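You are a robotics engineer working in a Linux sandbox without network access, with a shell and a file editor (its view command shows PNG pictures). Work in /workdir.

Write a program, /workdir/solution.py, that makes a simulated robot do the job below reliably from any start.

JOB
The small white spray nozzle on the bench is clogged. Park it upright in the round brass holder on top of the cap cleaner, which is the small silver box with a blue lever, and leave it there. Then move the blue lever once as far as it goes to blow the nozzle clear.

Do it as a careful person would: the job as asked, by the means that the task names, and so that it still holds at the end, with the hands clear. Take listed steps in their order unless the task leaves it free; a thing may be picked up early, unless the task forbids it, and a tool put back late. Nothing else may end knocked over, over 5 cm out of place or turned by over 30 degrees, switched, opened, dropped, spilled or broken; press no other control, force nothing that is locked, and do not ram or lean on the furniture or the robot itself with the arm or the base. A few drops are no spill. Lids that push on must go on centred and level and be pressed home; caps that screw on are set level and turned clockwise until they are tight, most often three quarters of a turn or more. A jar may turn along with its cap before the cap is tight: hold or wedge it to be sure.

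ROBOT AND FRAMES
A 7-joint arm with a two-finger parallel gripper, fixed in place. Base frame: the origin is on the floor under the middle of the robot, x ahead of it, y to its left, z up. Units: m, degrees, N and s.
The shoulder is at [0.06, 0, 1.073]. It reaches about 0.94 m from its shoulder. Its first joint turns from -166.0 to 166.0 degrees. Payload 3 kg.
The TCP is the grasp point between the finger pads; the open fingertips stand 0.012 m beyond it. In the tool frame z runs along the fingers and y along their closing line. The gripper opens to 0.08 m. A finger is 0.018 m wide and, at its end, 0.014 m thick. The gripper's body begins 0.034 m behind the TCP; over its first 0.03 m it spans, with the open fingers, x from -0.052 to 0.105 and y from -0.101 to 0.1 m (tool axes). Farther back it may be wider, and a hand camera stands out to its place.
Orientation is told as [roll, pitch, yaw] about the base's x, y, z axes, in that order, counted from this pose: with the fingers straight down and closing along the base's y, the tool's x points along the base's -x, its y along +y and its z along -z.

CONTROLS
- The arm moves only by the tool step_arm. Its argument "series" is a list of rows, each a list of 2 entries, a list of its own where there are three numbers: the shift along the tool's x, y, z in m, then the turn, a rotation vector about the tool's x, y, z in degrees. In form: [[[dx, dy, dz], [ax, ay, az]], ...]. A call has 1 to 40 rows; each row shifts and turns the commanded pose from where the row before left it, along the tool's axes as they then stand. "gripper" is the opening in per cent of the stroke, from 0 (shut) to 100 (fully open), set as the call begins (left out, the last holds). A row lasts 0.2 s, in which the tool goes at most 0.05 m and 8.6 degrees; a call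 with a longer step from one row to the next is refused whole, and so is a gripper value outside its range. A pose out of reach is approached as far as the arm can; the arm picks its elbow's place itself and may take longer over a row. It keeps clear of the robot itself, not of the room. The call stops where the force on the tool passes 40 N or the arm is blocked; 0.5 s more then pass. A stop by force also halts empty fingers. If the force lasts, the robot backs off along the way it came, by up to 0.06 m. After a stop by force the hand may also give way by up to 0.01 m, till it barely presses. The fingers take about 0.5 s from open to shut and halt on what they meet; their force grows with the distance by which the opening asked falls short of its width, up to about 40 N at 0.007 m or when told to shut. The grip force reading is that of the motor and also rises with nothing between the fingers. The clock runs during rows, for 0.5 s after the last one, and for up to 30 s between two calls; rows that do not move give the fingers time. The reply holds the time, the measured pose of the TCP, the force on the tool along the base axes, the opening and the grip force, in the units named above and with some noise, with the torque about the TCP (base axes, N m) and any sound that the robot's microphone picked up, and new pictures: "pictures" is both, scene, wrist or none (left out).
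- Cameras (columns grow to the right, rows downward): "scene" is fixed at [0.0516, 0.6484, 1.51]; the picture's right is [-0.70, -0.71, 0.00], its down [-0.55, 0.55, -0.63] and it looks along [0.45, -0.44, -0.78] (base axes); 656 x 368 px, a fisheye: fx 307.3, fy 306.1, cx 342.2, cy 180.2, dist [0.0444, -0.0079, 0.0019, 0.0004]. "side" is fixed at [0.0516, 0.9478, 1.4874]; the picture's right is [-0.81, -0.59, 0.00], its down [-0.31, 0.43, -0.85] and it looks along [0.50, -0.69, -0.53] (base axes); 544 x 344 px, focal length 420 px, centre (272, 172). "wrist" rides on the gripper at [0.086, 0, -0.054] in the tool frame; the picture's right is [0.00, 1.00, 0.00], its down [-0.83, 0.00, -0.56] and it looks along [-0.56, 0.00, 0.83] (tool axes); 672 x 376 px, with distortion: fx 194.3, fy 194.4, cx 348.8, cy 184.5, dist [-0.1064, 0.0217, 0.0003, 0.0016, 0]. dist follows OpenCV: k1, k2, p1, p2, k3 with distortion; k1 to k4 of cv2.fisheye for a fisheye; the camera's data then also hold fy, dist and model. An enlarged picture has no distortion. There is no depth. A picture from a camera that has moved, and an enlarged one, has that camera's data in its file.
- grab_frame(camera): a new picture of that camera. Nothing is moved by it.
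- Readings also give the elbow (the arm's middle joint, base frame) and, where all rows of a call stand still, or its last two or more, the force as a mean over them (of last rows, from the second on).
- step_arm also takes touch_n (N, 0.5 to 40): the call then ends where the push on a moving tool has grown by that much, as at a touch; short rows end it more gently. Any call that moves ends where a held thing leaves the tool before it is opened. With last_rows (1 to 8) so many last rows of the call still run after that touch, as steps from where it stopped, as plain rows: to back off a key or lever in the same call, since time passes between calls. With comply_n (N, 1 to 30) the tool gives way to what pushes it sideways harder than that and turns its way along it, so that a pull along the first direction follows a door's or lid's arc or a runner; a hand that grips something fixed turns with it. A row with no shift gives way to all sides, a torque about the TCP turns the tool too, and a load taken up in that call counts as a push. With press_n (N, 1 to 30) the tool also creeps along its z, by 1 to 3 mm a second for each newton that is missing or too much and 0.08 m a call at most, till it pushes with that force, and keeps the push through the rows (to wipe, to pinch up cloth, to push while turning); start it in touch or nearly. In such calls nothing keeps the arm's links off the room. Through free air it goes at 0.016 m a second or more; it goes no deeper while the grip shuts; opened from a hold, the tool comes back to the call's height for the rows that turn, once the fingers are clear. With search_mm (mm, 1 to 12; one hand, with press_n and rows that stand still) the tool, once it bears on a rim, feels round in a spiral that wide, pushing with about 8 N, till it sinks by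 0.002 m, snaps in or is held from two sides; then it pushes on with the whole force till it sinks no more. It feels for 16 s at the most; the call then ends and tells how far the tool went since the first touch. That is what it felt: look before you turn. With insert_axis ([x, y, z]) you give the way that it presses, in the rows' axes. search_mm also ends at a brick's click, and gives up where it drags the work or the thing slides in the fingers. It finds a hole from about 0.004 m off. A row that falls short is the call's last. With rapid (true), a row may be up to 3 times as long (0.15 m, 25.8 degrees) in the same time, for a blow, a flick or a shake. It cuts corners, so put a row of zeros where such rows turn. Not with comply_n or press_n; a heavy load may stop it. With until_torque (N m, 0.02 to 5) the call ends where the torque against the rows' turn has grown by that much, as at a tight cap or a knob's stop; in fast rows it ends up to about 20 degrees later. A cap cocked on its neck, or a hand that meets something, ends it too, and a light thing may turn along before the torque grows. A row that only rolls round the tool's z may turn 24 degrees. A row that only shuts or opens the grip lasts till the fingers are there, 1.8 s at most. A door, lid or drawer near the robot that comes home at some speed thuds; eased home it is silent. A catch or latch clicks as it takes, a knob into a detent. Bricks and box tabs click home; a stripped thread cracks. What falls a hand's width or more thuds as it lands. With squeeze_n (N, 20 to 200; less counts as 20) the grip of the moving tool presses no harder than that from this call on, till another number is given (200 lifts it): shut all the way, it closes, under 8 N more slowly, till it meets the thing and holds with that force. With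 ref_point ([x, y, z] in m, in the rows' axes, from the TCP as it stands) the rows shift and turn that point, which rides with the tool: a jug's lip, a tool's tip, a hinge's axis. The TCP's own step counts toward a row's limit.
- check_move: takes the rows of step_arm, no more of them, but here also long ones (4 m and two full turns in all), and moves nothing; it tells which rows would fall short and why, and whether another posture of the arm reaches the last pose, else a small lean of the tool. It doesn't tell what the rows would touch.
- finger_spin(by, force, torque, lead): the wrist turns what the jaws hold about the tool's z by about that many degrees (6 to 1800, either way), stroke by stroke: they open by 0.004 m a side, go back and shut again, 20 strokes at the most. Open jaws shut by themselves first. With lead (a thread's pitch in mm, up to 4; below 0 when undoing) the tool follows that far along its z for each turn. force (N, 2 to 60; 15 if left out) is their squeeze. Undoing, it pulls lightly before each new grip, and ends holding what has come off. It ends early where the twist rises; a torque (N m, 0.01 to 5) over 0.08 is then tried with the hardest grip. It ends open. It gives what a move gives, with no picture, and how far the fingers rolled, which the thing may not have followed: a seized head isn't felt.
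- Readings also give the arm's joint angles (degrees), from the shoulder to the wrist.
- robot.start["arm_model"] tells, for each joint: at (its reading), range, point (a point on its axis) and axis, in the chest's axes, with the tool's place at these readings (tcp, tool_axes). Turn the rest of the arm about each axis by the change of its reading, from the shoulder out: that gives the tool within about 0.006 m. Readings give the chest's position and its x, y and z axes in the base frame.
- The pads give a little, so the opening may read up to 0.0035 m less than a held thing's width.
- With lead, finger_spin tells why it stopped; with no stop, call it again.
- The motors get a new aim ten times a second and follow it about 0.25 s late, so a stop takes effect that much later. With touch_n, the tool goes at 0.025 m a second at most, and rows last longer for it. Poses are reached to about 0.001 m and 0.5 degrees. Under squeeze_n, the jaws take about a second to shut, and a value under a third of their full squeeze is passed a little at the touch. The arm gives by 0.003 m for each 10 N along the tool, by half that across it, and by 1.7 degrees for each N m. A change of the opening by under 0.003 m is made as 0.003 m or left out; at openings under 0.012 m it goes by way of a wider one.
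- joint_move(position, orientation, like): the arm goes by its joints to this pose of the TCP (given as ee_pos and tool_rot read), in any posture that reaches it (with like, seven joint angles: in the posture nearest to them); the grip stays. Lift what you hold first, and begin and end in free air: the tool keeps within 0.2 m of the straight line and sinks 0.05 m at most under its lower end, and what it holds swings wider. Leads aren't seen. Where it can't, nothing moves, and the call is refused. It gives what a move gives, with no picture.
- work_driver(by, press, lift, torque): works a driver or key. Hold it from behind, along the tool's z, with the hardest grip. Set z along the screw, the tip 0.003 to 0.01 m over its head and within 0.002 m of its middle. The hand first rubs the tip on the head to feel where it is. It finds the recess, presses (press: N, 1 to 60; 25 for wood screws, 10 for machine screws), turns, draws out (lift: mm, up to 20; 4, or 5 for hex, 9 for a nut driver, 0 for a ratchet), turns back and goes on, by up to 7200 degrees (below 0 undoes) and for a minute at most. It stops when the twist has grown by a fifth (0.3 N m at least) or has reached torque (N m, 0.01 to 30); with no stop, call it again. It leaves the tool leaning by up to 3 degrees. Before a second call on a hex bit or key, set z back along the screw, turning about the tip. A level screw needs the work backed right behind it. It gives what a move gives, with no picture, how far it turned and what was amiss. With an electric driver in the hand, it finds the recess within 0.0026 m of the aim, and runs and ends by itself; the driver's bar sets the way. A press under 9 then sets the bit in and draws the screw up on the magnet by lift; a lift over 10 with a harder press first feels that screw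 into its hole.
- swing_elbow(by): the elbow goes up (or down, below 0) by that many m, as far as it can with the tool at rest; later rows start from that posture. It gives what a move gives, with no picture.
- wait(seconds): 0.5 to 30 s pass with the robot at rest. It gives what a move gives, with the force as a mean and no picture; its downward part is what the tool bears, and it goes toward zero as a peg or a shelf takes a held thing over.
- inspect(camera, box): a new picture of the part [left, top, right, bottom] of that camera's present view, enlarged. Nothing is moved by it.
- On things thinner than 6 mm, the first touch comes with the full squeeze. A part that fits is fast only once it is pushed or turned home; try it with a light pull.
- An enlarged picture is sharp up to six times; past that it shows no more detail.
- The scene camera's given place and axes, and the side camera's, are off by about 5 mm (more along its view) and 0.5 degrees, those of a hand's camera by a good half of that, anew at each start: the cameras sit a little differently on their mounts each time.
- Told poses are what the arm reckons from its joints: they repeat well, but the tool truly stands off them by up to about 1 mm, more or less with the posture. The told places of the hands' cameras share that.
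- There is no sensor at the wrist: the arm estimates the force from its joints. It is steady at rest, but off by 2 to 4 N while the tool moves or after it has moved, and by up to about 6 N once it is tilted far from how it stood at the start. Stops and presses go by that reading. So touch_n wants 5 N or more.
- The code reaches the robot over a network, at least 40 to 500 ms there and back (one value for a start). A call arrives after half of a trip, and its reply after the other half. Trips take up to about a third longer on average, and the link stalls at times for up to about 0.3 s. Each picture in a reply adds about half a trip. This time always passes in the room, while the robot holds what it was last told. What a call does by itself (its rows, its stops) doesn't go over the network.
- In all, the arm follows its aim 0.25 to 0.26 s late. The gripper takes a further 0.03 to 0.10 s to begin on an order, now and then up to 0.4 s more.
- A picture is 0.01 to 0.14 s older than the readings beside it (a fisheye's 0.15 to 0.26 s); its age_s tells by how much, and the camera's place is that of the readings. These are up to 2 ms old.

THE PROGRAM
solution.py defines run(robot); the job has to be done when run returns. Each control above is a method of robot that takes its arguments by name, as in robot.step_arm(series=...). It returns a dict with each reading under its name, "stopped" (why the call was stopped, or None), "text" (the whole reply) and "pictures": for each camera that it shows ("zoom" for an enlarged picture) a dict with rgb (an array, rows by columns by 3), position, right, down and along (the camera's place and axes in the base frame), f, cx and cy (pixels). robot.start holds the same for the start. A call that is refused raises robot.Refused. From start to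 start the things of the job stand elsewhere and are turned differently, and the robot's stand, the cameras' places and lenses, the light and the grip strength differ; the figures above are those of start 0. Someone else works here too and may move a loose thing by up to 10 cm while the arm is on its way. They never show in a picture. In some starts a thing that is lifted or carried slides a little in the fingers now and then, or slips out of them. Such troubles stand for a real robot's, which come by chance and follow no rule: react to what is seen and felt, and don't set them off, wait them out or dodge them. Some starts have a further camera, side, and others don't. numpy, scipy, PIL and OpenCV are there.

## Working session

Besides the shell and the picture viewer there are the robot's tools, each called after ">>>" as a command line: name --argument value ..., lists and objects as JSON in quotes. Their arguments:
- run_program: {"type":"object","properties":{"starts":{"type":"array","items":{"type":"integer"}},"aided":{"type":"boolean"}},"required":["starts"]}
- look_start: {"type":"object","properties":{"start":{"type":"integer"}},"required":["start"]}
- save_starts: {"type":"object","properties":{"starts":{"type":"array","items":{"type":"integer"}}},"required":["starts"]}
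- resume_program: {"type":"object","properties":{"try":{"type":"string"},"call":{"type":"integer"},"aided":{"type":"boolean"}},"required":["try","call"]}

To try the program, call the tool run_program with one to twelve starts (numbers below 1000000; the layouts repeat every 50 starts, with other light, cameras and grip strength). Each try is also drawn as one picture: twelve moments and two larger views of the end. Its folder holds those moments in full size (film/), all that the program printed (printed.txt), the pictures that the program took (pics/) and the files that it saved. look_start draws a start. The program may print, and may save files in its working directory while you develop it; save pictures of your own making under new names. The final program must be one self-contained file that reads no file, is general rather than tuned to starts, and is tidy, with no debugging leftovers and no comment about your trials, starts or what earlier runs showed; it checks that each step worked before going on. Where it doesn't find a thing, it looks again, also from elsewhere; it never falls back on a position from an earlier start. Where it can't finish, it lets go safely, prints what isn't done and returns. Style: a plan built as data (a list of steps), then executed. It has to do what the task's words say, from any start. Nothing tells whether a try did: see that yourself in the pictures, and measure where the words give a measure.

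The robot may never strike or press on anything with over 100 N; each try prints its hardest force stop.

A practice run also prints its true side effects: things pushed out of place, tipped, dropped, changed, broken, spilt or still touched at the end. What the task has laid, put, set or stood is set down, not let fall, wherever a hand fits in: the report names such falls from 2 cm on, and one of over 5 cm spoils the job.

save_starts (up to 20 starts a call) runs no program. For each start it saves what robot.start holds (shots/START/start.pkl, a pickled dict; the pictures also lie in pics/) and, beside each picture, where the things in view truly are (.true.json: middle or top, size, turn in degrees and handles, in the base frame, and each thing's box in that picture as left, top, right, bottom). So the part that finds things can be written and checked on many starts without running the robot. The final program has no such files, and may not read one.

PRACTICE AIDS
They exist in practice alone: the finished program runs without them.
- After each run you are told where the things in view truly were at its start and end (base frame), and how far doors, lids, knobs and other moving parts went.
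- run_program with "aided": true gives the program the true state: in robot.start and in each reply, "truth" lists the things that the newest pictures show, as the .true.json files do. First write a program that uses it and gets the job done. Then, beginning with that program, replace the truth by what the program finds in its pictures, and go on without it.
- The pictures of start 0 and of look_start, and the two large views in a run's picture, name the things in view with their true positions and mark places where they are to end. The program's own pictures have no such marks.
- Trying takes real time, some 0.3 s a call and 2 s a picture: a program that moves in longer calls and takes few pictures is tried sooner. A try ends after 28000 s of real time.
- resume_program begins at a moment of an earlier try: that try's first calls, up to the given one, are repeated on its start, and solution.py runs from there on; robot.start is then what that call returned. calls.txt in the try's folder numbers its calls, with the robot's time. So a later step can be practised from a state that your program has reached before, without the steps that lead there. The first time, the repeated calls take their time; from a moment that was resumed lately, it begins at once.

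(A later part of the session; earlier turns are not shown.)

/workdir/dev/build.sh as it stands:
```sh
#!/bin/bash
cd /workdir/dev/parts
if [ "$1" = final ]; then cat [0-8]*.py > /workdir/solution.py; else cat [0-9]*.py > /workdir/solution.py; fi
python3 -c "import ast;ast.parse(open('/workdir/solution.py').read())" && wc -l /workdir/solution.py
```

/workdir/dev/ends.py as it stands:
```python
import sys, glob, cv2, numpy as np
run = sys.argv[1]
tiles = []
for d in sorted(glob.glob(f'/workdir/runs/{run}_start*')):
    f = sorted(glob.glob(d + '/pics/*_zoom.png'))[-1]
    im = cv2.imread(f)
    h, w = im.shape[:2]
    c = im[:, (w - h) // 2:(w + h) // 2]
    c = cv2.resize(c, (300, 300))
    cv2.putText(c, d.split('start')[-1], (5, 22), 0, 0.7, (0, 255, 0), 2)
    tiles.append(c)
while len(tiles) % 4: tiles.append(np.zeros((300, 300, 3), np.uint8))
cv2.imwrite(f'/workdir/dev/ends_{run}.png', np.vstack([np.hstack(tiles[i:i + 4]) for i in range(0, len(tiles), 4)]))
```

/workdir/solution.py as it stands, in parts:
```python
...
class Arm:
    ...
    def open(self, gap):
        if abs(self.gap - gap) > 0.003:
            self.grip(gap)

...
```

View /workdir/runs/053_start3028/film.png

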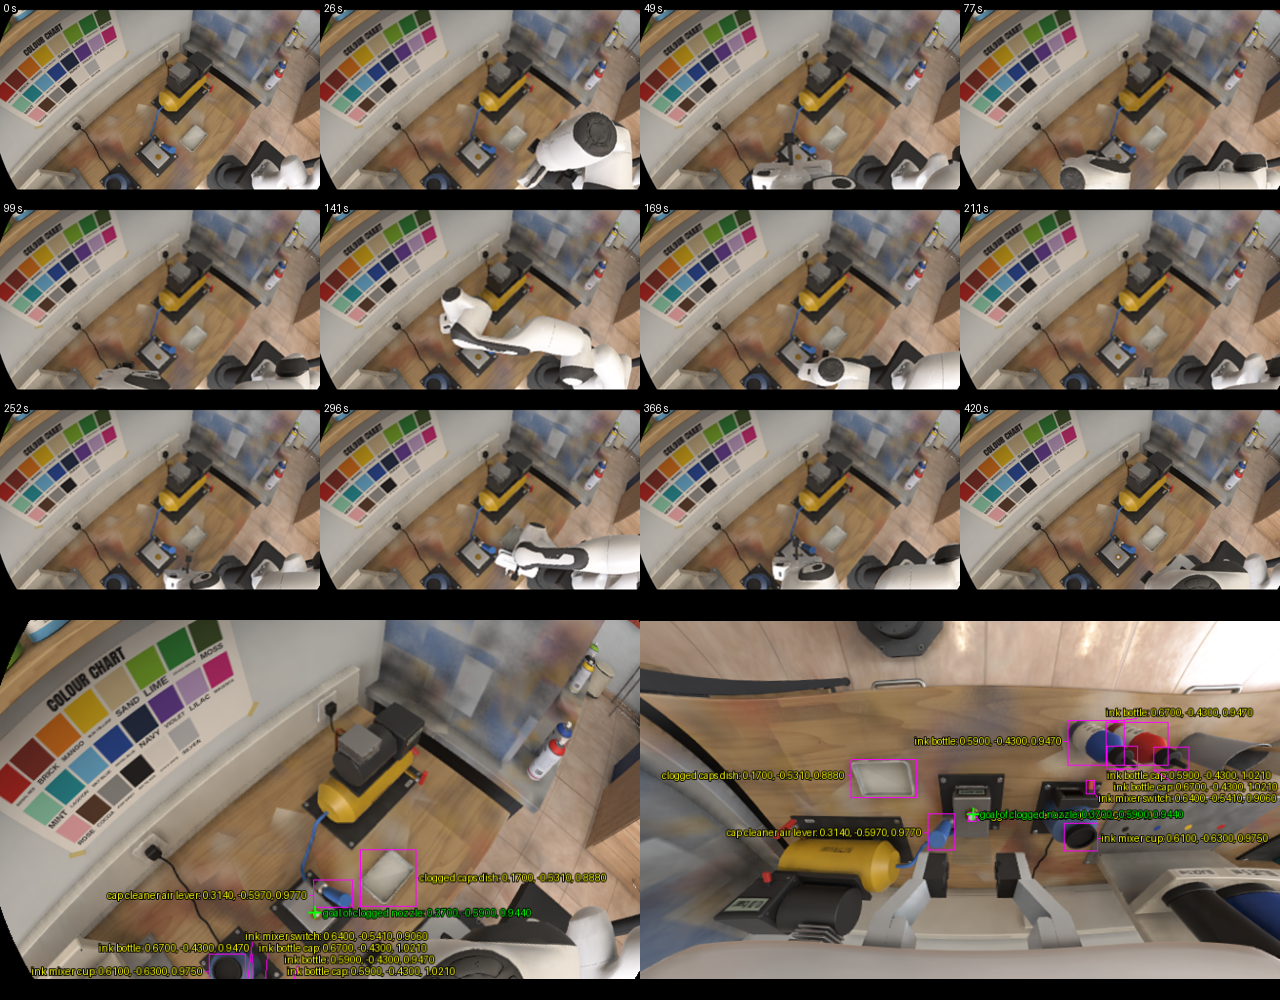

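>>> resume_program --try "051_start3028" --call 171

```text
start 3028: the program ran to its end; ended at 1027 s after 132 calls; force stops 0; side effects: none; picture: runs/054_start3028/film.png
truly, at the start (base frame, m): clogged nozzle middle [0.379, -0.708, 0.887], turned -47.0 degrees; cap cleaner spigot top [0.37, -0.59, 0.944], turned 90.0 degrees; cap cleaner air lever middle [0.314, -0.597, 0.977], turned to -0.0 degrees (shut 0.0, open 35.0); ink bottle cap middle [0.59, -0.43, 1.021], turned -180.0 degrees; ink bottle cap middle [0.67, -0.43, 1.021], turned 180.0 degrees; ink bottle middle [0.59, -0.43, 0.947], turned -180.0 degrees; ink bottle middle [0.67, -0.43, 0.947], turned 180.0 degrees
truly, at the end (base frame, m): clogged nozzle middle [0.368, -0.592, 0.951], turned -27.0 degrees; cap cleaner spigot top [0.37, -0.59, 0.944], turned 90.0 degrees; cap cleaner air lever middle [0.314, -0.597, 0.977], turned to -0.0 degrees (shut 0.0, open 35.0); ink bottle cap middle [0.59, -0.43, 1.021], turned -180.0 degrees; ink bottle middle [0.59, -0.43, 0.947], turned -180.0 degrees; ink bottle cap middle [0.67, -0.43, 1.021], turned 180.0 degrees; clogged caps dish middle [0.17, -0.531, 0.888], turned -180.0 degrees; ink mixer cup middle [0.61, -0.63, 0.975], slid to -0.0 (shut 0.0, open 0.005); ink bottle middle [0.67, -0.43, 0.947], turned 180.0 degrees; ink mixer switch middle [0.64, -0.541, 0.906], turned to -0.0 degrees (shut 0.0, open 50.0)
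truly, parts that move: cap cleaner air lever turns from 0 (shut) to 35 (open) degrees: -0 at the start, -0 to 35 on the way, -0 at the end; ink mixer cup slides from 0 (shut) to 5 (open) mm: -0 at the start, -0 to -0 on the way, -0 at the end; ink mixer switch turns from 0 (shut) to 50 (open) degrees: -0 at the start, -0 to -0 on the way, -0 at the end; compressor switch turns from 0 (shut) to 50 (open) degrees: -0 at the start, -0 to -0 on the way, -0 at the end; compressor drain valve turns from 0 (shut) to 90 (open) degrees: 0 at the start, 0 to 0 on the way, 0 at the end; black tint pump slides from 0 (shut) to 13 (open) mm: -0 at the start, -0 to -0 on the way, -0 at the end; right aerosol bench drawer slides from 0 (shut) to 360 (open) mm: 0 at the start, 0 to 0 on the way, 0 at the end
1026.5 0 s been moved once to its stop.
```

```bash
cd /workdir; dev/build.sh final; cp solution.py dev/final_055.py; diff dev/final_050.py solution.py; grep -n "choose_grasp\|P  \|! \|chk\|short\|heard\|lower_and\|= *examine" runs/054_start3028/log.txt | cut -c1-200 | head -30
```

```text
1650 /workdir/solution.py
830a831,834
>     def stretch(self, poses):
>         """How far the wrist lies from the shoulder at these poses."""
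>         return np.linalg.norm(flanges(poses) - self.shoulder, axis=-1)
> 
950a955
> FULL_STRETCH = 0.8
977c982
<         stretch = np.linalg.norm(flanges(poses) - self.arm.shoulder, axis=-1)
---
>         stretch = self.arm.stretch(poses)
990c995,996
<         order = np.argsort(costs + 0.08 * strain(self.room(pose + EXITS)))
---
>         too_far = np.maximum(self.arm.stretch(pose + EXITS) - (FULL_STRETCH - 0.02), 0)
>         order = np.argsort(costs + 0.08 * strain(self.room(pose + EXITS)) + 200 * too_far)
1343c1349,1350
<                  + 2 * abs(sidestep) ** 0.5 + 0.3 * askew + 0.7 * (askew > 0.5))
---
>                  + 2 * abs(sidestep) ** 0.5 + 0.3 * askew + 0.7 * (askew > 0.5)
>                  + 99 * (self.arm.stretch(poses) > FULL_STRETCH))
66:[ 834.5] =  examine ([29.4, 208.6, 11.0], ([28.0, 208.8, 7.1], [0.0, 0.0, 1.0])) cpu 3.4
68:[ 834.5] > choose_grasp
69:[ 834.5] =  choose_grasp (([13.1, 186.1, 18.7], 320, -10), 1, 'gap', 80.0, 'room', 20.7, 1.13) cpu 4.3
91:[ 874.0] > choose_grasp
92:[ 874.0] =  choose_grasp (([13.1, 186.1, 18.7], 320, -10), 1, 'gap', 80.0, 'room', 20.7, 1.13) cpu 5.7
116:[ 922.9] > lower_and_release
120:[ 930.4] =  lower_and_release True cpu 0.0
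143:[ 946.4] =  examine ([7.1, -146.8, 6.6], ([7.6, -147.2, 7.1], [-0.0, 0.0, 1.0])) cpu 4.6
144:[ 946.4] > choose_grasp
145:[ 946.4] =  choose_grasp (([7.6, -147.2, 19.9], 45, 35), 0, 'gap', 26.0, 'room', 52.1, 0.02) cpu 0.1
173:[ 964.3] > lower_and_release
177:[ 971.7] =  lower_and_release True cpu 0.0
193:[ 995.5]    call 117 22 {'touch_n': 12} [0.3131, -0.54, 0.9953] [0.0, -0.5, -90.5] F [0.4, -2.1, 3.3] gap 0.0 [-84.5, 13.3, 20.6, 113.9, -6.1, 53.3, 29.7] stopped in row 14: the force on the tool 
213:[1026.5] P  The nozzle stands in the holder and the lever has been moved once to its stop.
```

```bash
cd /workdir/runs; nproc; uptime; for d in 043_* 045_* 051_* 053_* 054_*; do echo "$d $(stat -c %y $d/solution.py | cut -c12-19) $(stat -c %y $d/pics/000_wrist.png 2>/dev/null| cut -c12-19) $(stat -c %y $d/film.png | cut -c12-19) $(wc -l < $d/calls.txt) $(tail -1 $d/calls.txt)"; done; stat -c '%y %n' ../dev/final_050.py ../dev/final_041.py; ls -d *_start4[0-9][0-9][0-9] 2>/dev/null
```

```text
2
 17:11:32 up 23:39,  0 users,  load average: 0.01, 0.05, 0.08
043_start656 12:03:10 00:00:00 00:00:00 151 151 311.1 s step_arm
043_start658 12:01:42 00:00:00 00:00:00 107 107 189.4 s step_arm
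043_start659 12:04:37 00:00:00 00:00:00 85 85 180.0 s step_arm
043_start660 12:03:11 00:00:00 00:00:00 159 159 279.6 s step_arm
043_start661 12:01:49 00:00:00 00:00:00 88 88 171.6 s step_arm
043_start663 12:01:48 00:00:00 00:00:00 84 84 158.9 s step_arm
043_start664 12:01:48 00:00:00 00:00:00 132 132 249.9 s step_arm
043_start665 12:04:31 00:00:00 00:00:00 88 88 168.6 s step_arm
043_start666 12:04:36 00:00:00 00:00:00 138 138 269.9 s step_arm
043_start667 12:03:10 00:00:00 00:00:00 114 114 209.8 s step_arm
043_start670 12:03:05 00:00:00 00:00:00 112 112 191.6 s step_arm
043_start672 12:04:37 00:00:00 00:00:00 84 84 151.8 s step_arm
045_start2029 12:35:36 00:00:00 00:00:00 205 205 433.4 s step_arm
045_start2047 12:38:20 00:00:00 00:00:00 123 123 231.7 s step_arm
045_start2048 12:37:02 00:00:00 00:00:00 143 143 316.4 s step_arm
045_start688 12:37:03 00:00:00 00:00:00 163 163 307.9 s step_arm
045_start689 12:38:17 00:00:00 00:00:00 87 87 163.5 s step_arm
045_start690 12:38:18 00:00:00 00:00:00 114 114 270.7 s step_arm
045_start691 12:36:59 00:00:00 00:00:00 113 113 232.1 s step_arm
045_start692 12:35:36 00:00:00 00:00:00 86 86 171.6 s step_arm
045_start693 12:38:22 00:00:00 00:00:00 122 122 217.1 s step_arm
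045_start694 12:37:02 00:00:00 00:00:00 83 83 182.7 s step_arm
045_start695 12:35:35 00:00:00 00:00:00 88 88 161.4 s step_arm
045_start696 12:35:36 00:00:00 00:00:00 163 163 358.2 s step_arm
051_start3000 15:11:38 00:00:00 00:00:00 85 85 170.1 s step_arm
051_start3007 15:09:39 00:00:00 00:00:00 129 129 313.5 s step_arm
051_start3012 15:11:42 00:00:00 00:00:00 88 88 187.5 s step_arm
051_start3018 15:10:34 00:00:00 00:00:00 133 133 263.1 s step_arm
051_start3021 15:09:39 00:00:00 00:00:00 90 90 176.6 s step_arm
051_start3028 15:10:38 00:00:00 00:00:00 171 171 757.7 s step_arm
051_start3029 15:10:34 00:00:00 00:00:00 133 133 250.1 s step_arm
051_start3036 15:10:36 00:00:00 00:00:00 159 159 314.8 s step_arm
051_start3043 15:09:39 00:00:00 00:00:00 88 88 173.7 s step_arm
051_start3047 15:09:39 00:00:00 00:00:00 129 129 279.2 s step_arm
051_start3048 15:11:42 00:00:00 00:00:00 165 165 351.7 s step_arm
051_start3049 15:11:33 00:00:00 00:00:00 134 134 271.0 s step_arm
053_start3028 16:25:01 00:00:00 00:00:00 214 214 420.4 s step_arm
054_start3028 16:40:18  00:00:00 303 303 1026.5 s step_arm
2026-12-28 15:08:16.498252842 +0000 ../dev/final_050.py
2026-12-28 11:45:10.092621539 +0000 ../dev/final_041.py
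```

>>> run_program --starts '[4003,4011,4016,4022,4028,4029,4033,4038,4041,4045,4047,4049]'

```text
start 4003: the program ran to its end; ended at 160 s after 87 calls; force stops 0; side effects: none; picture: runs/055_start4003/film.png
truly, at the start (base frame, m): clogged nozzle middle [0.329, 0.329, 0.887], turned -107.0 degrees; cap cleaner spigot top [0.332, 0.502, 0.944], turned -135.0 degrees; cap cleaner air lever middle [0.377, 0.467, 0.977], turned to -0.0 degrees (shut 0.0, open 35.0); ink bottle cap middle [0.064, 0.544, 1.021], turned -45.0 degrees; ink bottle cap middle [0.007, 0.601, 1.021], turned -45.0 degrees; ink bottle middle [0.064, 0.544, 0.947], turned -45.0 degrees; ink bottle middle [0.007, 0.601, 0.947], turned -45.0 degrees; stirring stick middle [-0.138, 0.739, 0.988], turned -45.0 degrees; ink mixer switch middle [0.107, 0.659, 0.906], turned to -0.0 degrees (shut 0.0, open 50.0); ink mixer cup middle [0.191, 0.7, 0.975], slid to -0.0 (shut 0.0, open 0.005)
truly, at the end (base frame, m): clogged nozzle middle [0.333, 0.502, 0.951], turned -107.0 degrees; cap cleaner spigot top [0.332, 0.502, 0.944], turned -135.0 degrees; cap cleaner air lever middle [0.377, 0.467, 0.977], turned to -0.0 degrees (shut 0.0, open 35.0); ink bottle cap middle [0.064, 0.544, 1.021], turned -45.0 degrees; ink bottle middle [0.064, 0.544, 0.947], turned -45.0 degrees; ink bottle cap middle [0.007, 0.601, 1.021], turned -45.0 degrees; ink mixer cup middle [0.191, 0.7, 0.975], slid to -0.0 (shut 0.0, open 0.005); ink bottle middle [0.007, 0.601, 0.947], turned -45.0 degrees; ink mixer switch middle [0.107, 0.659, 0.906], turned to -0.0 degrees (shut 0.0, open 50.0); clogged caps dish middle [0.439, 0.197, 0.888], turned -45.0 degrees
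truly, parts that move: cap cleaner air lever turns from 0 (shut) to 35 (open) degrees: -0 at the start, -0 to 35 on the way, -0 at the end; ink mixer switch turns from 0 (shut) to 50 (open) degrees: -0 at the start, -0 to -0 on the way, -0 at the end; ink mixer cup slides from 0 (shut) to 5 (open) mm: -0 at the start, -0 to -0 on the way, -0 at the end; compressor switch turns from 0 (shut) to 50 (open) degrees: -0 at the start, -0 to -0 on the way, -0 at the end; compressor drain valve turns from 0 (shut) to 90 (open) degrees: 0 at the start, 0 to 0 on the way, 0 at the end; black tint pump slides from 0 (shut) to 13 (open) mm: -0 at the start, -0 to -0 on the way, -0 at the end; blue tint pump slides from 0 (shut) to 13 (open) mm: -0 at the start, -0 to -0 on the way, -0 at the end; yellow tint pump slides from 0 (shut) to 13 (open) mm: -0 at the start, -0 to -0 on the way, -0 at the end
The nozzle stands in the holder and the lever has been moved once to its stop.

start 4011: the program ran to its end; ended at 162 s after 86 calls; force stops 0; side effects: none; picture: runs/055_start4011/film.png
truly, at the start (base frame, m): clogged nozzle middle [0.439, 0.407, 0.887], turned 2.0 degrees; cap cleaner spigot top [0.403, 0.573, 0.944], turned -135.0 degrees; cap cleaner air lever middle [0.448, 0.538, 0.977], turned to -0.0 degrees (shut 0.0, open 35.0); clogged caps dish middle [0.561, 0.217, 0.888], turned -45.0 degrees; compressor switch middle [0.782, 0.316, 1.059], turned to -0.0 degrees (shut 0.0, open 50.0); compressor drain valve middle [0.766, 0.271, 0.949], turned to 0.0 degrees (shut 0.0, open 90.0)
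truly, at the end (base frame, m): clogged nozzle middle [0.403, 0.573, 0.951], turned -152.0 degrees; cap cleaner spigot top [0.403, 0.573, 0.944], turned -135.0 degrees; cap cleaner air lever middle [0.448, 0.538, 0.977], turned to -0.0 degrees (shut 0.0, open 35.0); ink bottle cap middle [0.134, 0.615, 1.021], turned -45.0 degrees; ink bottle middle [0.134, 0.615, 0.947], turned -45.0 degrees; ink bottle cap middle [0.078, 0.672, 1.021], turned -45.0 degrees; ink mixer cup middle [0.262, 0.771, 0.975], slid to -0.0 (shut 0.0, open 0.005); ink bottle middle [0.078, 0.672, 0.947], turned -45.0 degrees; ink mixer switch middle [0.178, 0.729, 0.906], turned to -0.0 degrees (shut 0.0, open 50.0)
truly, parts that move: cap cleaner air lever turns from 0 (shut) to 35 (open) degrees: -0 at the start, -0 to 35 on the way, -0 at the end; compressor switch turns from 0 (shut) to 50 (open) degrees: -0 at the start, -0 to -0 on the way, -0 at the end; compressor drain valve turns from 0 (shut) to 90 (open) degrees: 0 at the start, 0 to 0 on the way, 0 at the end; ink mixer cup slides from 0 (shut) to 5 (open) mm: -0 at the start, -0 to -0 on the way, -0 at the end; ink mixer switch turns from 0 (shut) to 50 (open) degrees: -0 at the start, -0 to -0 on the way, -0 at the end; black tint pump slides from 0 (shut) to 13 (open) mm: -0 at the start, -0 to -0 on the way, -0 at the end
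The nozzle stands in the holder and the lever has been moved once to its stop.

start 4016: the program ran to its end; ended at 1242 s after 701 calls; force stops 0; side effects: clogged cap tipped; clogged cap on the floor; picture: runs/055_start4016/film.png
truly, at the start (base frame, m): clogged nozzle middle [0.032, 0.497, 0.887], turned 85.0 degrees; cap cleaner spigot top [0.368, 0.467, 0.944], turned -135.0 degrees; cap cleaner air lever middle [0.412, 0.432, 0.977], turned to -0.0 degrees (shut 0.0, open 35.0); ink bottle cap middle [0.099, 0.509, 1.021], turned -45.0 degrees; ink bottle cap middle [0.042, 0.566, 1.021], turned -45.0 degrees; ink bottle middle [0.099, 0.509, 0.947], turned -45.0 degrees; clogged caps dish middle [0.433, 0.204, 0.888], turned -45.0 degrees
truly, at the end (base frame, m): clogged nozzle middle [-0.509, 0.529, 0.007], turned -22.0 degrees; cap cleaner spigot top [0.368, 0.467, 0.944], turned -135.0 degrees; cap cleaner air lever middle [0.412, 0.432, 0.977], turned to -0.0 degrees (shut 0.0, open 35.0); ink bottle cap middle [0.101, 0.512, 1.021], turned -45.0 degrees; ink bottle middle [0.101, 0.512, 0.947], turned -45.0 degrees; ink bottle cap middle [0.042, 0.566, 1.021], turned -45.0 degrees; ink mixer cup middle [0.226, 0.665, 0.975], slid to -0.0 (shut 0.0, open 0.005); clogged caps dish middle [0.433, 0.204, 0.888], turned -45.0 degrees; ink bottle middle [0.042, 0.566, 0.947], turned -45.0 degrees; ink mixer switch middle [0.142, 0.623, 0.906], turned to -0.0 degrees (shut 0.0, open 50.0)
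truly, parts that move: cap cleaner air lever turns from 0 (shut) to 35 (open) degrees: -0 at the start, -0 to -0 on the way, -0 at the end; ink mixer cup slides from 0 (shut) to 5 (open) mm: -0 at the start, -0 to -0 on the way, -0 at the end; ink mixer switch turns from 0 (shut) to 50 (open) degrees: -0 at the start, -0 to -0 on the way, -0 at the end; compressor switch turns from 0 (shut) to 50 (open) degrees: -0 at the start, -0 to -0 on the way, -0 at the end; compressor drain valve turns from 0 (shut) to 90 (open) degrees: 0 at the start, 0 to 0 on the way, 0 at the end; black tint pump slides from 0 (shut) to 13 (open) mm: -0 at the start, -0 to -0 on the way, -0 at the end; yellow tint pump slides from 0 (shut) to 13 (open) mm: -0 at the start, -0 to -0 on the way, -0 at the end; middle aerosol bench drawer slides from 0 (shut) to 360 (open) mm: 0 at the start, 0 to 0 on the way, 0 at the end
Could not pick up the nozzle: the nozzle is no longer where it was.
Could not park the nozzle in the holder: the nozzle slipped out of the fingers.
Could not find the nozzle: the nozzle is not in sight.
Could not find the nozzle: the nozzle is not in sight.
Could not find the nozzle: the nozzle is not in sight.
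Could not find the nozzle: the nozzle is not in sight.
Could not find the nozzle: the nozzle is not in sight.
Not done: find the nozzle; stand the nozzle where it can be taken; pick up the nozzle; park the nozzle in the holder; see that the nozzle stands in the holder; move the lever once to its stop; see that the nozzle has stayed in the holder; take the hand clear.

start 4022: the program ran to its end; ended at 343 s after 201 calls; force stops 0; side effects: none; picture: runs/055_start4022/film.png
truly, at the start (base frame, m): clogged nozzle middle [0.533, 0.27, 0.887], turned 80.0 degrees; cap cleaner spigot top [0.438, 0.537, 0.944], turned -135.0 degrees; cap cleaner air lever middle [0.483, 0.503, 0.977], turned to -0.0 degrees (shut 0.0, open 35.0); ink bottle cap middle [0.17, 0.58, 1.021], turned -45.0 degrees; ink bottle cap middle [0.113, 0.636, 1.021], turned -45.0 degrees; ink bottle middle [0.17, 0.58, 0.947], turned -45.0 degrees; ink bottle middle [0.113, 0.636, 0.947], turned -45.0 degrees
truly, at the end (base frame, m): clogged nozzle middle [0.437, 0.538, 0.951], turned 11.0 degrees; cap cleaner spigot top [0.438, 0.537, 0.944], turned -135.0 degrees; cap cleaner air lever middle [0.483, 0.503, 0.977], turned to -0.0 degrees (shut 0.0, open 35.0); ink bottle cap middle [0.17, 0.58, 1.021], turned -45.0 degrees; ink bottle middle [0.17, 0.58, 0.947], turned -45.0 degrees; ink bottle cap middle [0.113, 0.636, 1.021], turned -45.0 degrees; ink mixer cup middle [0.297, 0.735, 0.975], slid to -0.0 (shut 0.0, open 0.005); ink bottle middle [0.113, 0.636, 0.947], turned -45.0 degrees; ink mixer switch middle [0.213, 0.694, 0.906], turned to -0.0 degrees (shut 0.0, open 50.0)
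truly, parts that move: cap cleaner air lever turns from 0 (shut) to 35 (open) degrees: -0 at the start, -0 to 35 on the way, -0 at the end; ink mixer cup slides from 0 (shut) to 5 (open) mm: -0 at the start, -0 to -0 on the way, -0 at the end; ink mixer switch turns from 0 (shut) to 50 (open) degrees: -0 at the start, -0 to -0 on the way, -0 at the end; compressor switch turns from 0 (shut) to 50 (open) degrees: -0 at the start, -0 to -0 on the way, -0 at the end; compressor drain valve turns from 0 (shut) to 90 (open) degrees: 0 at the start, 0 to 0 on the way, 0 at the end; black tint pump slides from 0 (shut) to 13 (open) mm: -0 at the start, -0 to -0 on the way, -0 at the end; blue tint pump slides from 0 (shut) to 13 (open) mm: -0 at the start, -0 to -0 on the way, -0 at the end; right aerosol bench drawer slides from 0 (shut) to 360 (open) mm: 0 at the start, 0 to 0 on the way, 0 at the end
Could not park the nozzle in the holder: the nozzle slipped out of the fingers.
The nozzle stands in the holder and the lever has been moved once to its stop.

start 4028: the program ran to its end; ended at 262 s after 125 calls; force stops 0; side effects: none; picture: runs/055_start4028/film.png
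truly, at the start (base frame, m): clogged nozzle middle [0.379, -0.708, 0.887], turned -47.0 degrees; cap cleaner spigot top [0.37, -0.59, 0.944], turned 90.0 degrees; cap cleaner air lever middle [0.314, -0.597, 0.977], turned to -0.0 degrees (shut 0.0, open 35.0); clogged caps dish middle [0.17, -0.531, 0.888], turned -180.0 degrees; ink bottle cap middle [0.59, -0.43, 1.021], turned -180.0 degrees
truly, at the end (base frame, m): clogged nozzle middle [0.371, -0.589, 0.951], turned -66.0 degrees; cap cleaner spigot top [0.37, -0.59, 0.944], turned 90.0 degrees; cap cleaner air lever middle [0.314, -0.597, 0.977], turned to -0.0 degrees (shut 0.0, open 35.0); ink bottle cap middle [0.59, -0.43, 1.021], turned -180.0 degrees; ink bottle middle [0.59, -0.43, 0.947], turned -180.0 degrees; ink bottle cap middle [0.67, -0.43, 1.021], turned 180.0 degrees; clogged caps dish middle [0.17, -0.531, 0.888], turned -180.0 degrees; ink mixer cup middle [0.61, -0.63, 0.975], slid to -0.0 (shut 0.0, open 0.005); ink bottle middle [0.67, -0.43, 0.947], turned 180.0 degrees; ink mixer switch middle [0.64, -0.541, 0.906], turned to -0.0 degrees (shut 0.0, open 50.0)
truly, parts that move: cap cleaner air lever turns from 0 (shut) to 35 (open) degrees: -0 at the start, -0 to 35 on the way, -0 at the end; ink mixer cup slides from 0 (shut) to 5 (open) mm: -0 at the start, -0 to -0 on the way, -0 at the end; ink mixer switch turns from 0 (shut) to 50 (open) degrees: -0 at the start, -0 to -0 on the way, -0 at the end; compressor switch turns from 0 (shut) to 50 (open) degrees: -0 at the start, -0 to -0 on the way, -0 at the end; compressor drain valve turns from 0 (shut) to 90 (open) degrees: 0 at the start, 0 to 0 on the way, 0 at the end; black tint pump slides from 0 (shut) to 13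 (open) mm: -0 at the start, -0 to -0 on the way, -0 at the end
The nozzle stands in the holder and the lever has been moved once to its stop.

start 4029: the program ran to its end; ended at 251 s after 128 calls; force stops 0; side effects: none; picture: runs/055_start4029/film.png
truly, at the start (base frame, m): clogged nozzle middle [0.109, 0.692, 0.887], turned -76.0 degrees; cap cleaner spigot top [0.368, 0.537, 0.944], turned -135.0 degrees; cap cleaner air lever middle [0.412, 0.503, 0.977], turned to -0.0 degrees (shut 0.0, open 35.0); ink bottle cap middle [0.099, 0.58, 1.021], turned -45.0 degrees; ink bottle cap middle [0.042, 0.636, 1.021], turned -45.0 degrees; ink bottle middle [0.099, 0.58, 0.947], turned -45.0 degrees; clogged caps dish middle [0.38, 0.327, 0.888], turned -45.0 degrees; ink bottle middle [0.042, 0.636, 0.947], turned -45.0 degrees
truly, at the end (base frame, m): clogged nozzle middle [0.367, 0.538, 0.951], turned -75.0 degrees; cap cleaner spigot top [0.368, 0.537, 0.944], turned -135.0 degrees; cap cleaner air lever middle [0.412, 0.503, 0.977], turned to -0.0 degrees (shut 0.0, open 35.0); ink bottle cap middle [0.099, 0.58, 1.021], turned -45.0 degrees; ink bottle middle [0.099, 0.58, 0.947], turned -45.0 degrees; ink bottle cap middle [0.042, 0.636, 1.021], turned -45.0 degrees; clogged caps dish middle [0.38, 0.327, 0.888], turned -45.0 degrees; ink mixer cup middle [0.226, 0.735, 0.975], slid to -0.0 (shut 0.0, open 0.005); ink bottle middle [0.042, 0.636, 0.947], turned -45.0 degrees; ink mixer switch middle [0.142, 0.694, 0.906], turned to -0.0 degrees (shut 0.0, open 50.0)
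truly, parts that move: cap cleaner air lever turns from 0 (shut) to 35 (open) degrees: -0 at the start, -0 to 35 on the way, -0 at the end; ink mixer cup slides from 0 (shut) to 5 (open) mm: -0 at the start, -0 to -0 on the way, -0 at the end; ink mixer switch turns from 0 (shut) to 50 (open) degrees: -0 at the start, -0 to -0 on the way, -0 at the end; compressor switch turns from 0 (shut) to 50 (open) degrees: -0 at the start, -0 to -0 on the way, -0 at the end; compressor drain valve turns from 0 (shut) to 90 (open) degrees: 0 at the start, 0 to 0 on the way, 0 at the end; black tint pump slides from 0 (shut) to 13 (open) mm: -0 at the start, -0 to -0 on the way, -0 at the end; blue tint pump slides from 0 (shut) to 13 (open) mm: -0 at the start, -0 to -0 on the way, -0 at the end; yellow tint pump slides from 0 (shut) to 13 (open) mm: -0 at the start, -0 to -0 on the way, -0 at the end
The nozzle stands in the holder and the lever has been moved once to its stop.

start 4033: the program ran to its end; ended at 184 s after 88 calls; force stops 0; side effects: none; picture: runs/055_start4033/film.png
truly, at the start (base frame, m): clogged nozzle middle [0.143, 0.537, 0.887], turned 166.0 degrees; cap cleaner spigot top [0.403, 0.573, 0.944], turned -135.0 degrees; cap cleaner air lever middle [0.448, 0.538, 0.977], turned to -0.0 degrees (shut 0.0, open 35.0); ink bottle cap middle [0.134, 0.615, 1.021], turned -45.0 degrees; ink bottle middle [0.134, 0.615, 0.947], turned -45.0 degrees; ink bottle cap middle [0.078, 0.672, 1.021], turned -45.0 degrees; clogged caps dish middle [0.413, 0.365, 0.888], turned -45.0 degrees; ink bottle middle [0.078, 0.672, 0.947], turned -45.0 degrees; ink mixer cup middle [0.262, 0.771, 0.975], slid to -0.0 (shut 0.0, open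 0.005); ink mixer switch middle [0.178, 0.729, 0.906], turned to -0.0 degrees (shut 0.0, open 50.0)
truly, at the end (base frame, m): clogged nozzle middle [0.403, 0.573, 0.951], turned 127.0 degrees; cap cleaner spigot top [0.403, 0.573, 0.944], turned -135.0 degrees; cap cleaner air lever middle [0.448, 0.538, 0.977], turned to -0.0 degrees (shut 0.0, open 35.0); ink bottle cap middle [0.134, 0.615, 1.021], turned -45.0 degrees; ink bottle middle [0.134, 0.615, 0.947], turned -45.0 degrees; ink bottle cap middle [0.078, 0.672, 1.021], turned -45.0 degrees; clogged caps dish middle [0.413, 0.365, 0.888], turned -45.0 degrees; ink mixer cup middle [0.262, 0.771, 0.975], slid to -0.0 (shut 0.0, open 0.005); ink bottle middle [0.078, 0.672, 0.947], turned -45.0 degrees; ink mixer switch middle [0.178, 0.729, 0.906], turned to -0.0 degrees (shut 0.0, open 50.0)
truly, parts that move: cap cleaner air lever turns from 0 (shut) to 35 (open) degrees: -0 at the start, -0 to 35 on the way, -0 at the end; ink mixer cup slides from 0 (shut) to 5 (open) mm: -0 at the start, -0 to -0 on the way, -0 at the end; ink mixer switch turns from 0 (shut) to 50 (open) degrees: -0 at the start, -0 to -0 on the way, -0 at the end; compressor switch turns from 0 (shut) to 50 (open) degrees: -0 at the start, -0 to -0 on the way, -0 at the end; compressor drain valve turns from 0 (shut) to 90 (open) degrees: 0 at the start, 0 to 0 on the way, 0 at the end; black tint pump slides from 0 (shut) to 13 (open) mm: -0 at the start, -0 to -0 on the way, -0 at the end; blue tint pump slides from 0 (shut) to 13 (open) mm: -0 at the start, -0 to -0 on the way, -0 at the end
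The nozzle stands in the holder and the lever has been moved once to its stop.

start 4038: the program ran to its end; ended at 166 s after 87 calls; force stops 0; side effects: none; picture: runs/055_start4038/film.png
truly, at the start (base frame, m): clogged nozzle middle [0.445, 0.383, 0.887], turned 71.0 degrees; cap cleaner spigot top [0.368, 0.537, 0.944], turned -135.0 degrees; cap cleaner air lever middle [0.412, 0.503, 0.977], turned to -0.0 degrees (shut 0.0, open 35.0); ink bottle cap middle [0.099, 0.58, 1.021], turned -45.0 degrees; ink bottle cap middle [0.042, 0.636, 1.021], turned -45.0 degrees; ink bottle middle [0.099, 0.58, 0.947], turned -45.0 degrees; ink bottle middle [0.042, 0.636, 0.947], turned -45.0 degrees; ink mixer switch middle [0.142, 0.694, 0.906], turned to -0.0 degrees (shut 0.0, open 50.0); ink mixer cup middle [0.226, 0.735, 0.975], slid to -0.0 (shut 0.0, open 0.005); stirring stick middle [-0.103, 0.774, 0.988], turned -45.0 degrees
truly, at the end (base frame, m): clogged nozzle middle [0.367, 0.537, 0.951], turned -73.0 degrees; cap cleaner spigot top [0.368, 0.537, 0.944], turned -135.0 degrees; cap cleaner air lever middle [0.412, 0.503, 0.977], turned to -0.0 degrees (shut 0.0, open 35.0); ink bottle cap middle [0.099, 0.58, 1.021], turned -45.0 degrees; ink bottle middle [0.099, 0.58, 0.947], turned -45.0 degrees; ink bottle cap middle [0.042, 0.636, 1.021], turned -45.0 degrees; ink mixer cup middle [0.226, 0.735, 0.975], slid to -0.0 (shut 0.0, open 0.005); ink bottle middle [0.042, 0.636, 0.947], turned -45.0 degrees; clogged caps dish middle [0.444, 0.263, 0.888], turned -45.0 degrees; ink mixer switch middle [0.142, 0.694, 0.906], turned to -0.0 degrees (shut 0.0, open 50.0)
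truly, parts that move: cap cleaner air lever turns from 0 (shut) to 35 (open) degrees: -0 at the start, -0 to 35 on the way, -0 at the end; ink mixer switch turns from 0 (shut) to 50 (open) degrees: -0 at the start, -0 to -0 on the way, -0 at the end; ink mixer cup slides from 0 (shut) to 5 (open) mm: -0 at the start, -0 to -0 on the way, -0 at the end; compressor switch turns from 0 (shut) to 50 (open) degrees: -0 at the start, -0 to -0 on the way, -0 at the end; compressor drain valve turns from 0 (shut) to 90 (open) degrees: 0 at the start, 0 to 0 on the way, 0 at the end; black tint pump slides from 0 (shut) to 13 (open) mm: -0 at the start, -0 to -0 on the way, -0 at the end
The nozzle stands in the holder and the lever has been moved once to its stop.

start 4041: the program ran to its end; ended at 172 s after 82 calls; force stops 0; side effects: none; picture: runs/055_start4041/film.png
truly, at the start (base frame, m): clogged nozzle middle [0.503, 0.131, 0.887], turned 129.0 degrees; cap cleaner spigot top [0.64, 0.17, 0.944], turned -180.0 degrees; cap cleaner air lever middle [0.647, 0.114, 0.977], turned to -0.0 degrees (shut 0.0, open 35.0); ink bottle cap middle [0.48, 0.39, 1.021], turned -90.0 degrees; clogged caps dish middle [0.5, -0.112, 0.888], turned -90.0 degrees
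truly, at the end (base frame, m): clogged nozzle middle [0.64, 0.17, 0.951], turned 130.0 degrees; cap cleaner spigot top [0.64, 0.17, 0.944], turned -180.0 degrees; cap cleaner air lever middle [0.647, 0.114, 0.977], turned to -0.0 degrees (shut 0.0, open 35.0); ink bottle cap middle [0.48, 0.39, 1.021], turned -90.0 degrees; ink bottle middle [0.48, 0.39, 0.947], turned -90.0 degrees; ink bottle cap middle [0.48, 0.47, 1.021], turned -90.0 degrees; ink mixer cup middle [0.68, 0.41, 0.975], slid to -0.0 (shut 0.0, open 0.005); ink bottle middle [0.48, 0.47, 0.947], turned -90.0 degrees; ink mixer switch middle [0.591, 0.44, 0.906], turned to -0.0 degrees (shut 0.0, open 50.0); clogged caps dish middle [0.5, -0.112, 0.888], turned -90.0 degrees
truly, parts that move: cap cleaner air lever turns from 0 (shut) to 35 (open) degrees: -0 at the start, -0 to 35 on the way, -0 at the end; ink mixer cup slides from 0 (shut) to 5 (open) mm: -0 at the start, -0 to -0 on the way, -0 at the end; ink mixer switch turns from 0 (shut) to 50 (open) degrees: -0 at the start, -0 to -0 on the way, -0 at the end; compressor switch turns from 0 (shut) to 50 (open) degrees: -0 at the start, -0 to -0 on the way, -0 at the end; compressor drain valve turns from 0 (shut) to 90 (open) degrees: 0 at the start, 0 to 0 on the way, 0 at the end; black tint pump slides from 0 (shut) to 13 (open) mm: -0 at the start, -0 to -0 on the way, -0 at the end; right aerosol bench drawer slides from 0 (shut) to 360 (open) mm: 0 at the start, 0 to 0 on the way, 0 at the end
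The nozzle stands in the holder and the lever has been moved once to its stop.

start 4045: the program ran to its end; ended at 169 s after 85 calls; force stops 0; side effects: none; picture: runs/055_start4045/film.png
truly, at the start (base frame, m): clogged nozzle middle [0.353, 0.36, 0.887], turned 24.0 degrees; cap cleaner spigot top [0.368, 0.537, 0.944], turned -135.0 degrees; cap cleaner air lever middle [0.412, 0.503, 0.977], turned to -0.0 degrees (shut 0.0, open 35.0); ink bottle cap middle [0.099, 0.58, 1.021], turned -45.0 degrees; ink bottle cap middle [0.042, 0.636, 1.021], turned -45.0 degrees; ink bottle middle [0.099, 0.58, 0.947], turned -45.0 degrees; ink bottle middle [0.042, 0.636, 0.947], turned -45.0 degrees; ink mixer cup middle [0.226, 0.735, 0.975], slid to -0.0 (shut 0.0, open 0.005)
truly, at the end (base frame, m): clogged nozzle middle [0.366, 0.537, 0.951], turned 25.0 degrees; cap cleaner spigot top [0.368, 0.537, 0.944], turned -135.0 degrees; cap cleaner air lever middle [0.412, 0.503, 0.977], turned to -0.0 degrees (shut 0.0, open 35.0); ink bottle cap middle [0.099, 0.58, 1.021], turned -45.0 degrees; ink bottle middle [0.099, 0.58, 0.947], turned -45.0 degrees; ink bottle cap middle [0.042, 0.636, 1.021], turned -45.0 degrees; ink mixer cup middle [0.226, 0.735, 0.975], slid to -0.0 (shut 0.0, open 0.005); ink bottle middle [0.042, 0.636, 0.947], turned -45.0 degrees; ink mixer switch middle [0.142, 0.694, 0.906], turned to -0.0 degrees (shut 0.0, open 50.0); clogged caps dish middle [0.478, 0.229, 0.888], turned -45.0 degrees
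truly, parts that move: cap cleaner air lever turns from 0 (shut) to 35 (open) degrees: -0 at the start, -0 to 35 on the way, -0 at the end; ink mixer cup slides from 0 (shut) to 5 (open) mm: -0 at the start, -0 to -0 on the way, -0 at the end; ink mixer switch turns from 0 (shut) to 50 (open) degrees: -0 at the start, -0 to -0 on the way, -0 at the end; compressor switch turns from 0 (shut) to 50 (open) degrees: -0 at the start, -0 to -0 on the way, -0 at the end; compressor drain valve turns from 0 (shut) to 90 (open) degrees: 0 at the start, 0 to 0 on the way, 0 at the end; black tint pump slides from 0 (shut) to 13 (open) mm: -0 at the start, -0 to -0 on the way, -0 at the end; right aerosol bench drawer slides from 0 (shut) to 360 (open) mm: 0 at the start, 0 to 0 on the way, 0 at the end
The nozzle stands in the holder and the lever has been moved once to its stop.

start 4047: the program ran to its end; ended at 270 s after 141 calls; force stops 0; side effects: none; picture: runs/055_start4047/film.png
truly, at the start (base frame, m): clogged nozzle middle [0.118, 0.665, 0.887], turned 13.0 degrees; cap cleaner spigot top [0.085, 0.75, 0.944], turned -135.0 degrees; cap cleaner air lever middle [0.129, 0.715, 0.977], turned to -0.0 degrees (shut 0.0, open 35.0); compressor switch middle [0.464, 0.492, 1.059], turned to -0.0 degrees (shut 0.0, open 50.0); compressor drain valve middle [0.448, 0.448, 0.949], turned to 0.0 degrees (shut 0.0, open 90.0)
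truly, at the end (base frame, m): clogged nozzle middle [0.084, 0.749, 0.951], turned -36.0 degrees; cap cleaner spigot top [0.085, 0.75, 0.944], turned -135.0 degrees; cap cleaner air lever middle [0.129, 0.715, 0.977], turned to -0.0 degrees (shut 0.0, open 35.0); ink bottle cap middle [-0.184, 0.792, 1.021], turned -45.0 degrees; clogged caps dish middle [0.081, 0.555, 0.888], turned -45.0 degrees; ink bottle middle [-0.184, 0.792, 0.947], turned -45.0 degrees; ink bottle cap middle [-0.24, 0.849, 1.021], turned -45.0 degrees; ink mixer cup middle [-0.057, 0.948, 0.975], slid to -0.0 (shut 0.0, open 0.005); ink bottle middle [-0.24, 0.849, 0.947], turned -45.0 degrees; ink mixer switch middle [-0.14, 0.906, 0.906], turned to -0.0 degrees (shut 0.0, open 50.0)
truly, parts that move: cap cleaner air lever turns from 0 (shut) to 35 (open) degrees: -0 at the start, -0 to 35 on the way, -0 at the end; compressor switch turns from 0 (shut) to 50 (open) degrees: -0 at the start, -0 to -0 on the way, -0 at the end; compressor drain valve turns from 0 (shut) to 90 (open) degrees: 0 at the start, 0 to 0 on the way, 0 at the end; ink mixer cup slides from 0 (shut) to 5 (open) mm: -0 at the start, -0 to -0 on the way, -0 at the end; ink mixer switch turns from 0 (shut) to 50 (open) degrees: -0 at the start, -0 to -0 on the way, -0 at the end; right aerosol bench drawer slides from 0 (shut) to 360 (open) mm: 0 at the start, 0 to 0 on the way, 0 at the end
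The nozzle stands in the holder and the lever has been moved once to its stop.

start 4049: the program ran to its end; ended at 312 s after 170 calls; force stops 0; side effects: none; picture: runs/055_start4049/film.png
truly, at the start (base frame, m): clogged nozzle middle [0.219, -0.727, 0.887], turned -17.0 degrees; cap cleaner spigot top [0.12, -0.69, 0.944], turned 90.0 degrees; cap cleaner air lever middle [0.064, -0.697, 0.977], turned to -0.0 degrees (shut 0.0, open 35.0); ink bottle cap middle [0.34, -0.53, 1.021], turned -180.0 degrees; ink bottle cap middle [0.42, -0.53, 1.021], turned 180.0 degrees; ink bottle middle [0.34, -0.53, 0.947], turned -180.0 degrees; ink bottle middle [0.42, -0.53, 0.947], turned 180.0 degrees
truly, at the end (base frame, m): clogged nozzle middle [0.121, -0.69, 0.951], turned 46.0 degrees; cap cleaner spigot top [0.12, -0.69, 0.944], turned 90.0 degrees; cap cleaner air lever middle [0.064, -0.697, 0.977], turned to -0.0 degrees (shut 0.0, open 35.0); ink bottle cap middle [0.34, -0.53, 1.021], turned -180.0 degrees; clogged caps dish middle [-0.004, -0.55, 0.888], turned -180.0 degrees; ink bottle middle [0.34, -0.53, 0.947], turned -180.0 degrees; ink bottle cap middle [0.42, -0.53, 1.021], turned 180.0 degrees; ink mixer cup middle [0.36, -0.73, 0.975], slid to -0.0 (shut 0.0, open 0.005); ink bottle middle [0.42, -0.53, 0.947], turned 180.0 degrees; ink mixer switch middle [0.39, -0.641, 0.906], turned to -0.0 degrees (shut 0.0, open 50.0)
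truly, parts that move: cap cleaner air lever turns from 0 (shut) to 35 (open) degrees: -0 at the start, -0 to 35 on the way, -0 at the end; ink mixer cup slides from 0 (shut) to 5 (open) mm: -0 at the start, -0 to -0 on the way, -0 at the end; ink mixer switch turns from 0 (shut) to 50 (open) degrees: -0 at the start, -0 to -0 on the way, -0 at the end; compressor switch turns from 0 (shut) to 50 (open) degrees: -0 at the start, -0 to -0 on the way, -0 at the end; compressor drain valve turns from 0 (shut) to 90 (open) degrees: 0 at the start, 0 to 0 on the way, 0 at the end; black tint pump slides from 0 (shut) to 13 (open) mm: -0 at the start, -0 to -0 on the way, -0 at the end; blue tint pump slides from 0 (shut) to 13 (open) mm: -0 at the start, -0 to -0 on the way, -0 at the end
Could not stand the nozzle where it can be taken: the nozzle is no longer where it was.
Could not stand the nozzle where it can be taken: the nozzle slipped out of the fingers.
The nozzle stands in the holder and the lever has been moved once to its stop.
```

```bash
cd /workdir; cmp solution.py runs/055_start4003/solution.py && echo "same as tested"; grep -c "development tail\|pickle\|open(\"" solution.py; python3 dev/ends.py 055
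```

```text
same as tested
0
```

View /workdir/dev/ends_055.png

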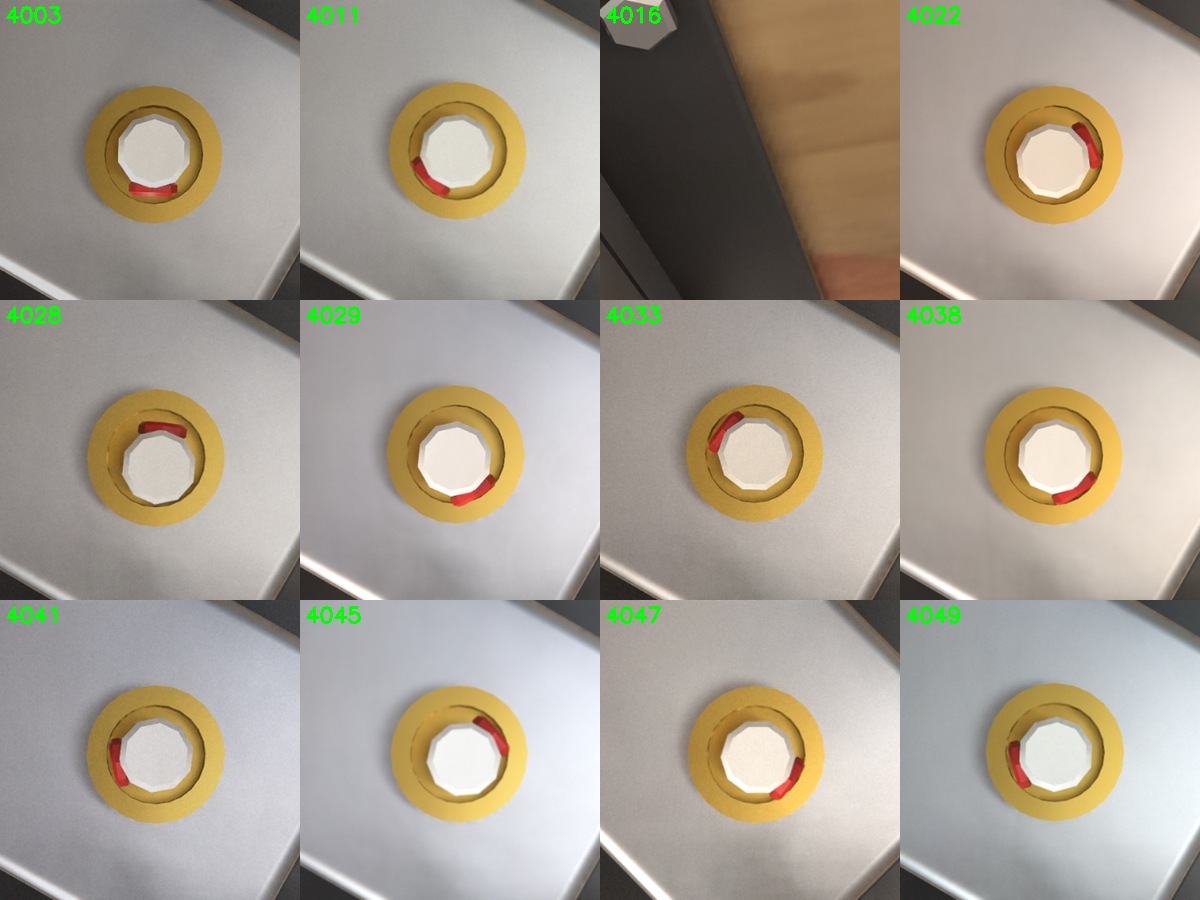

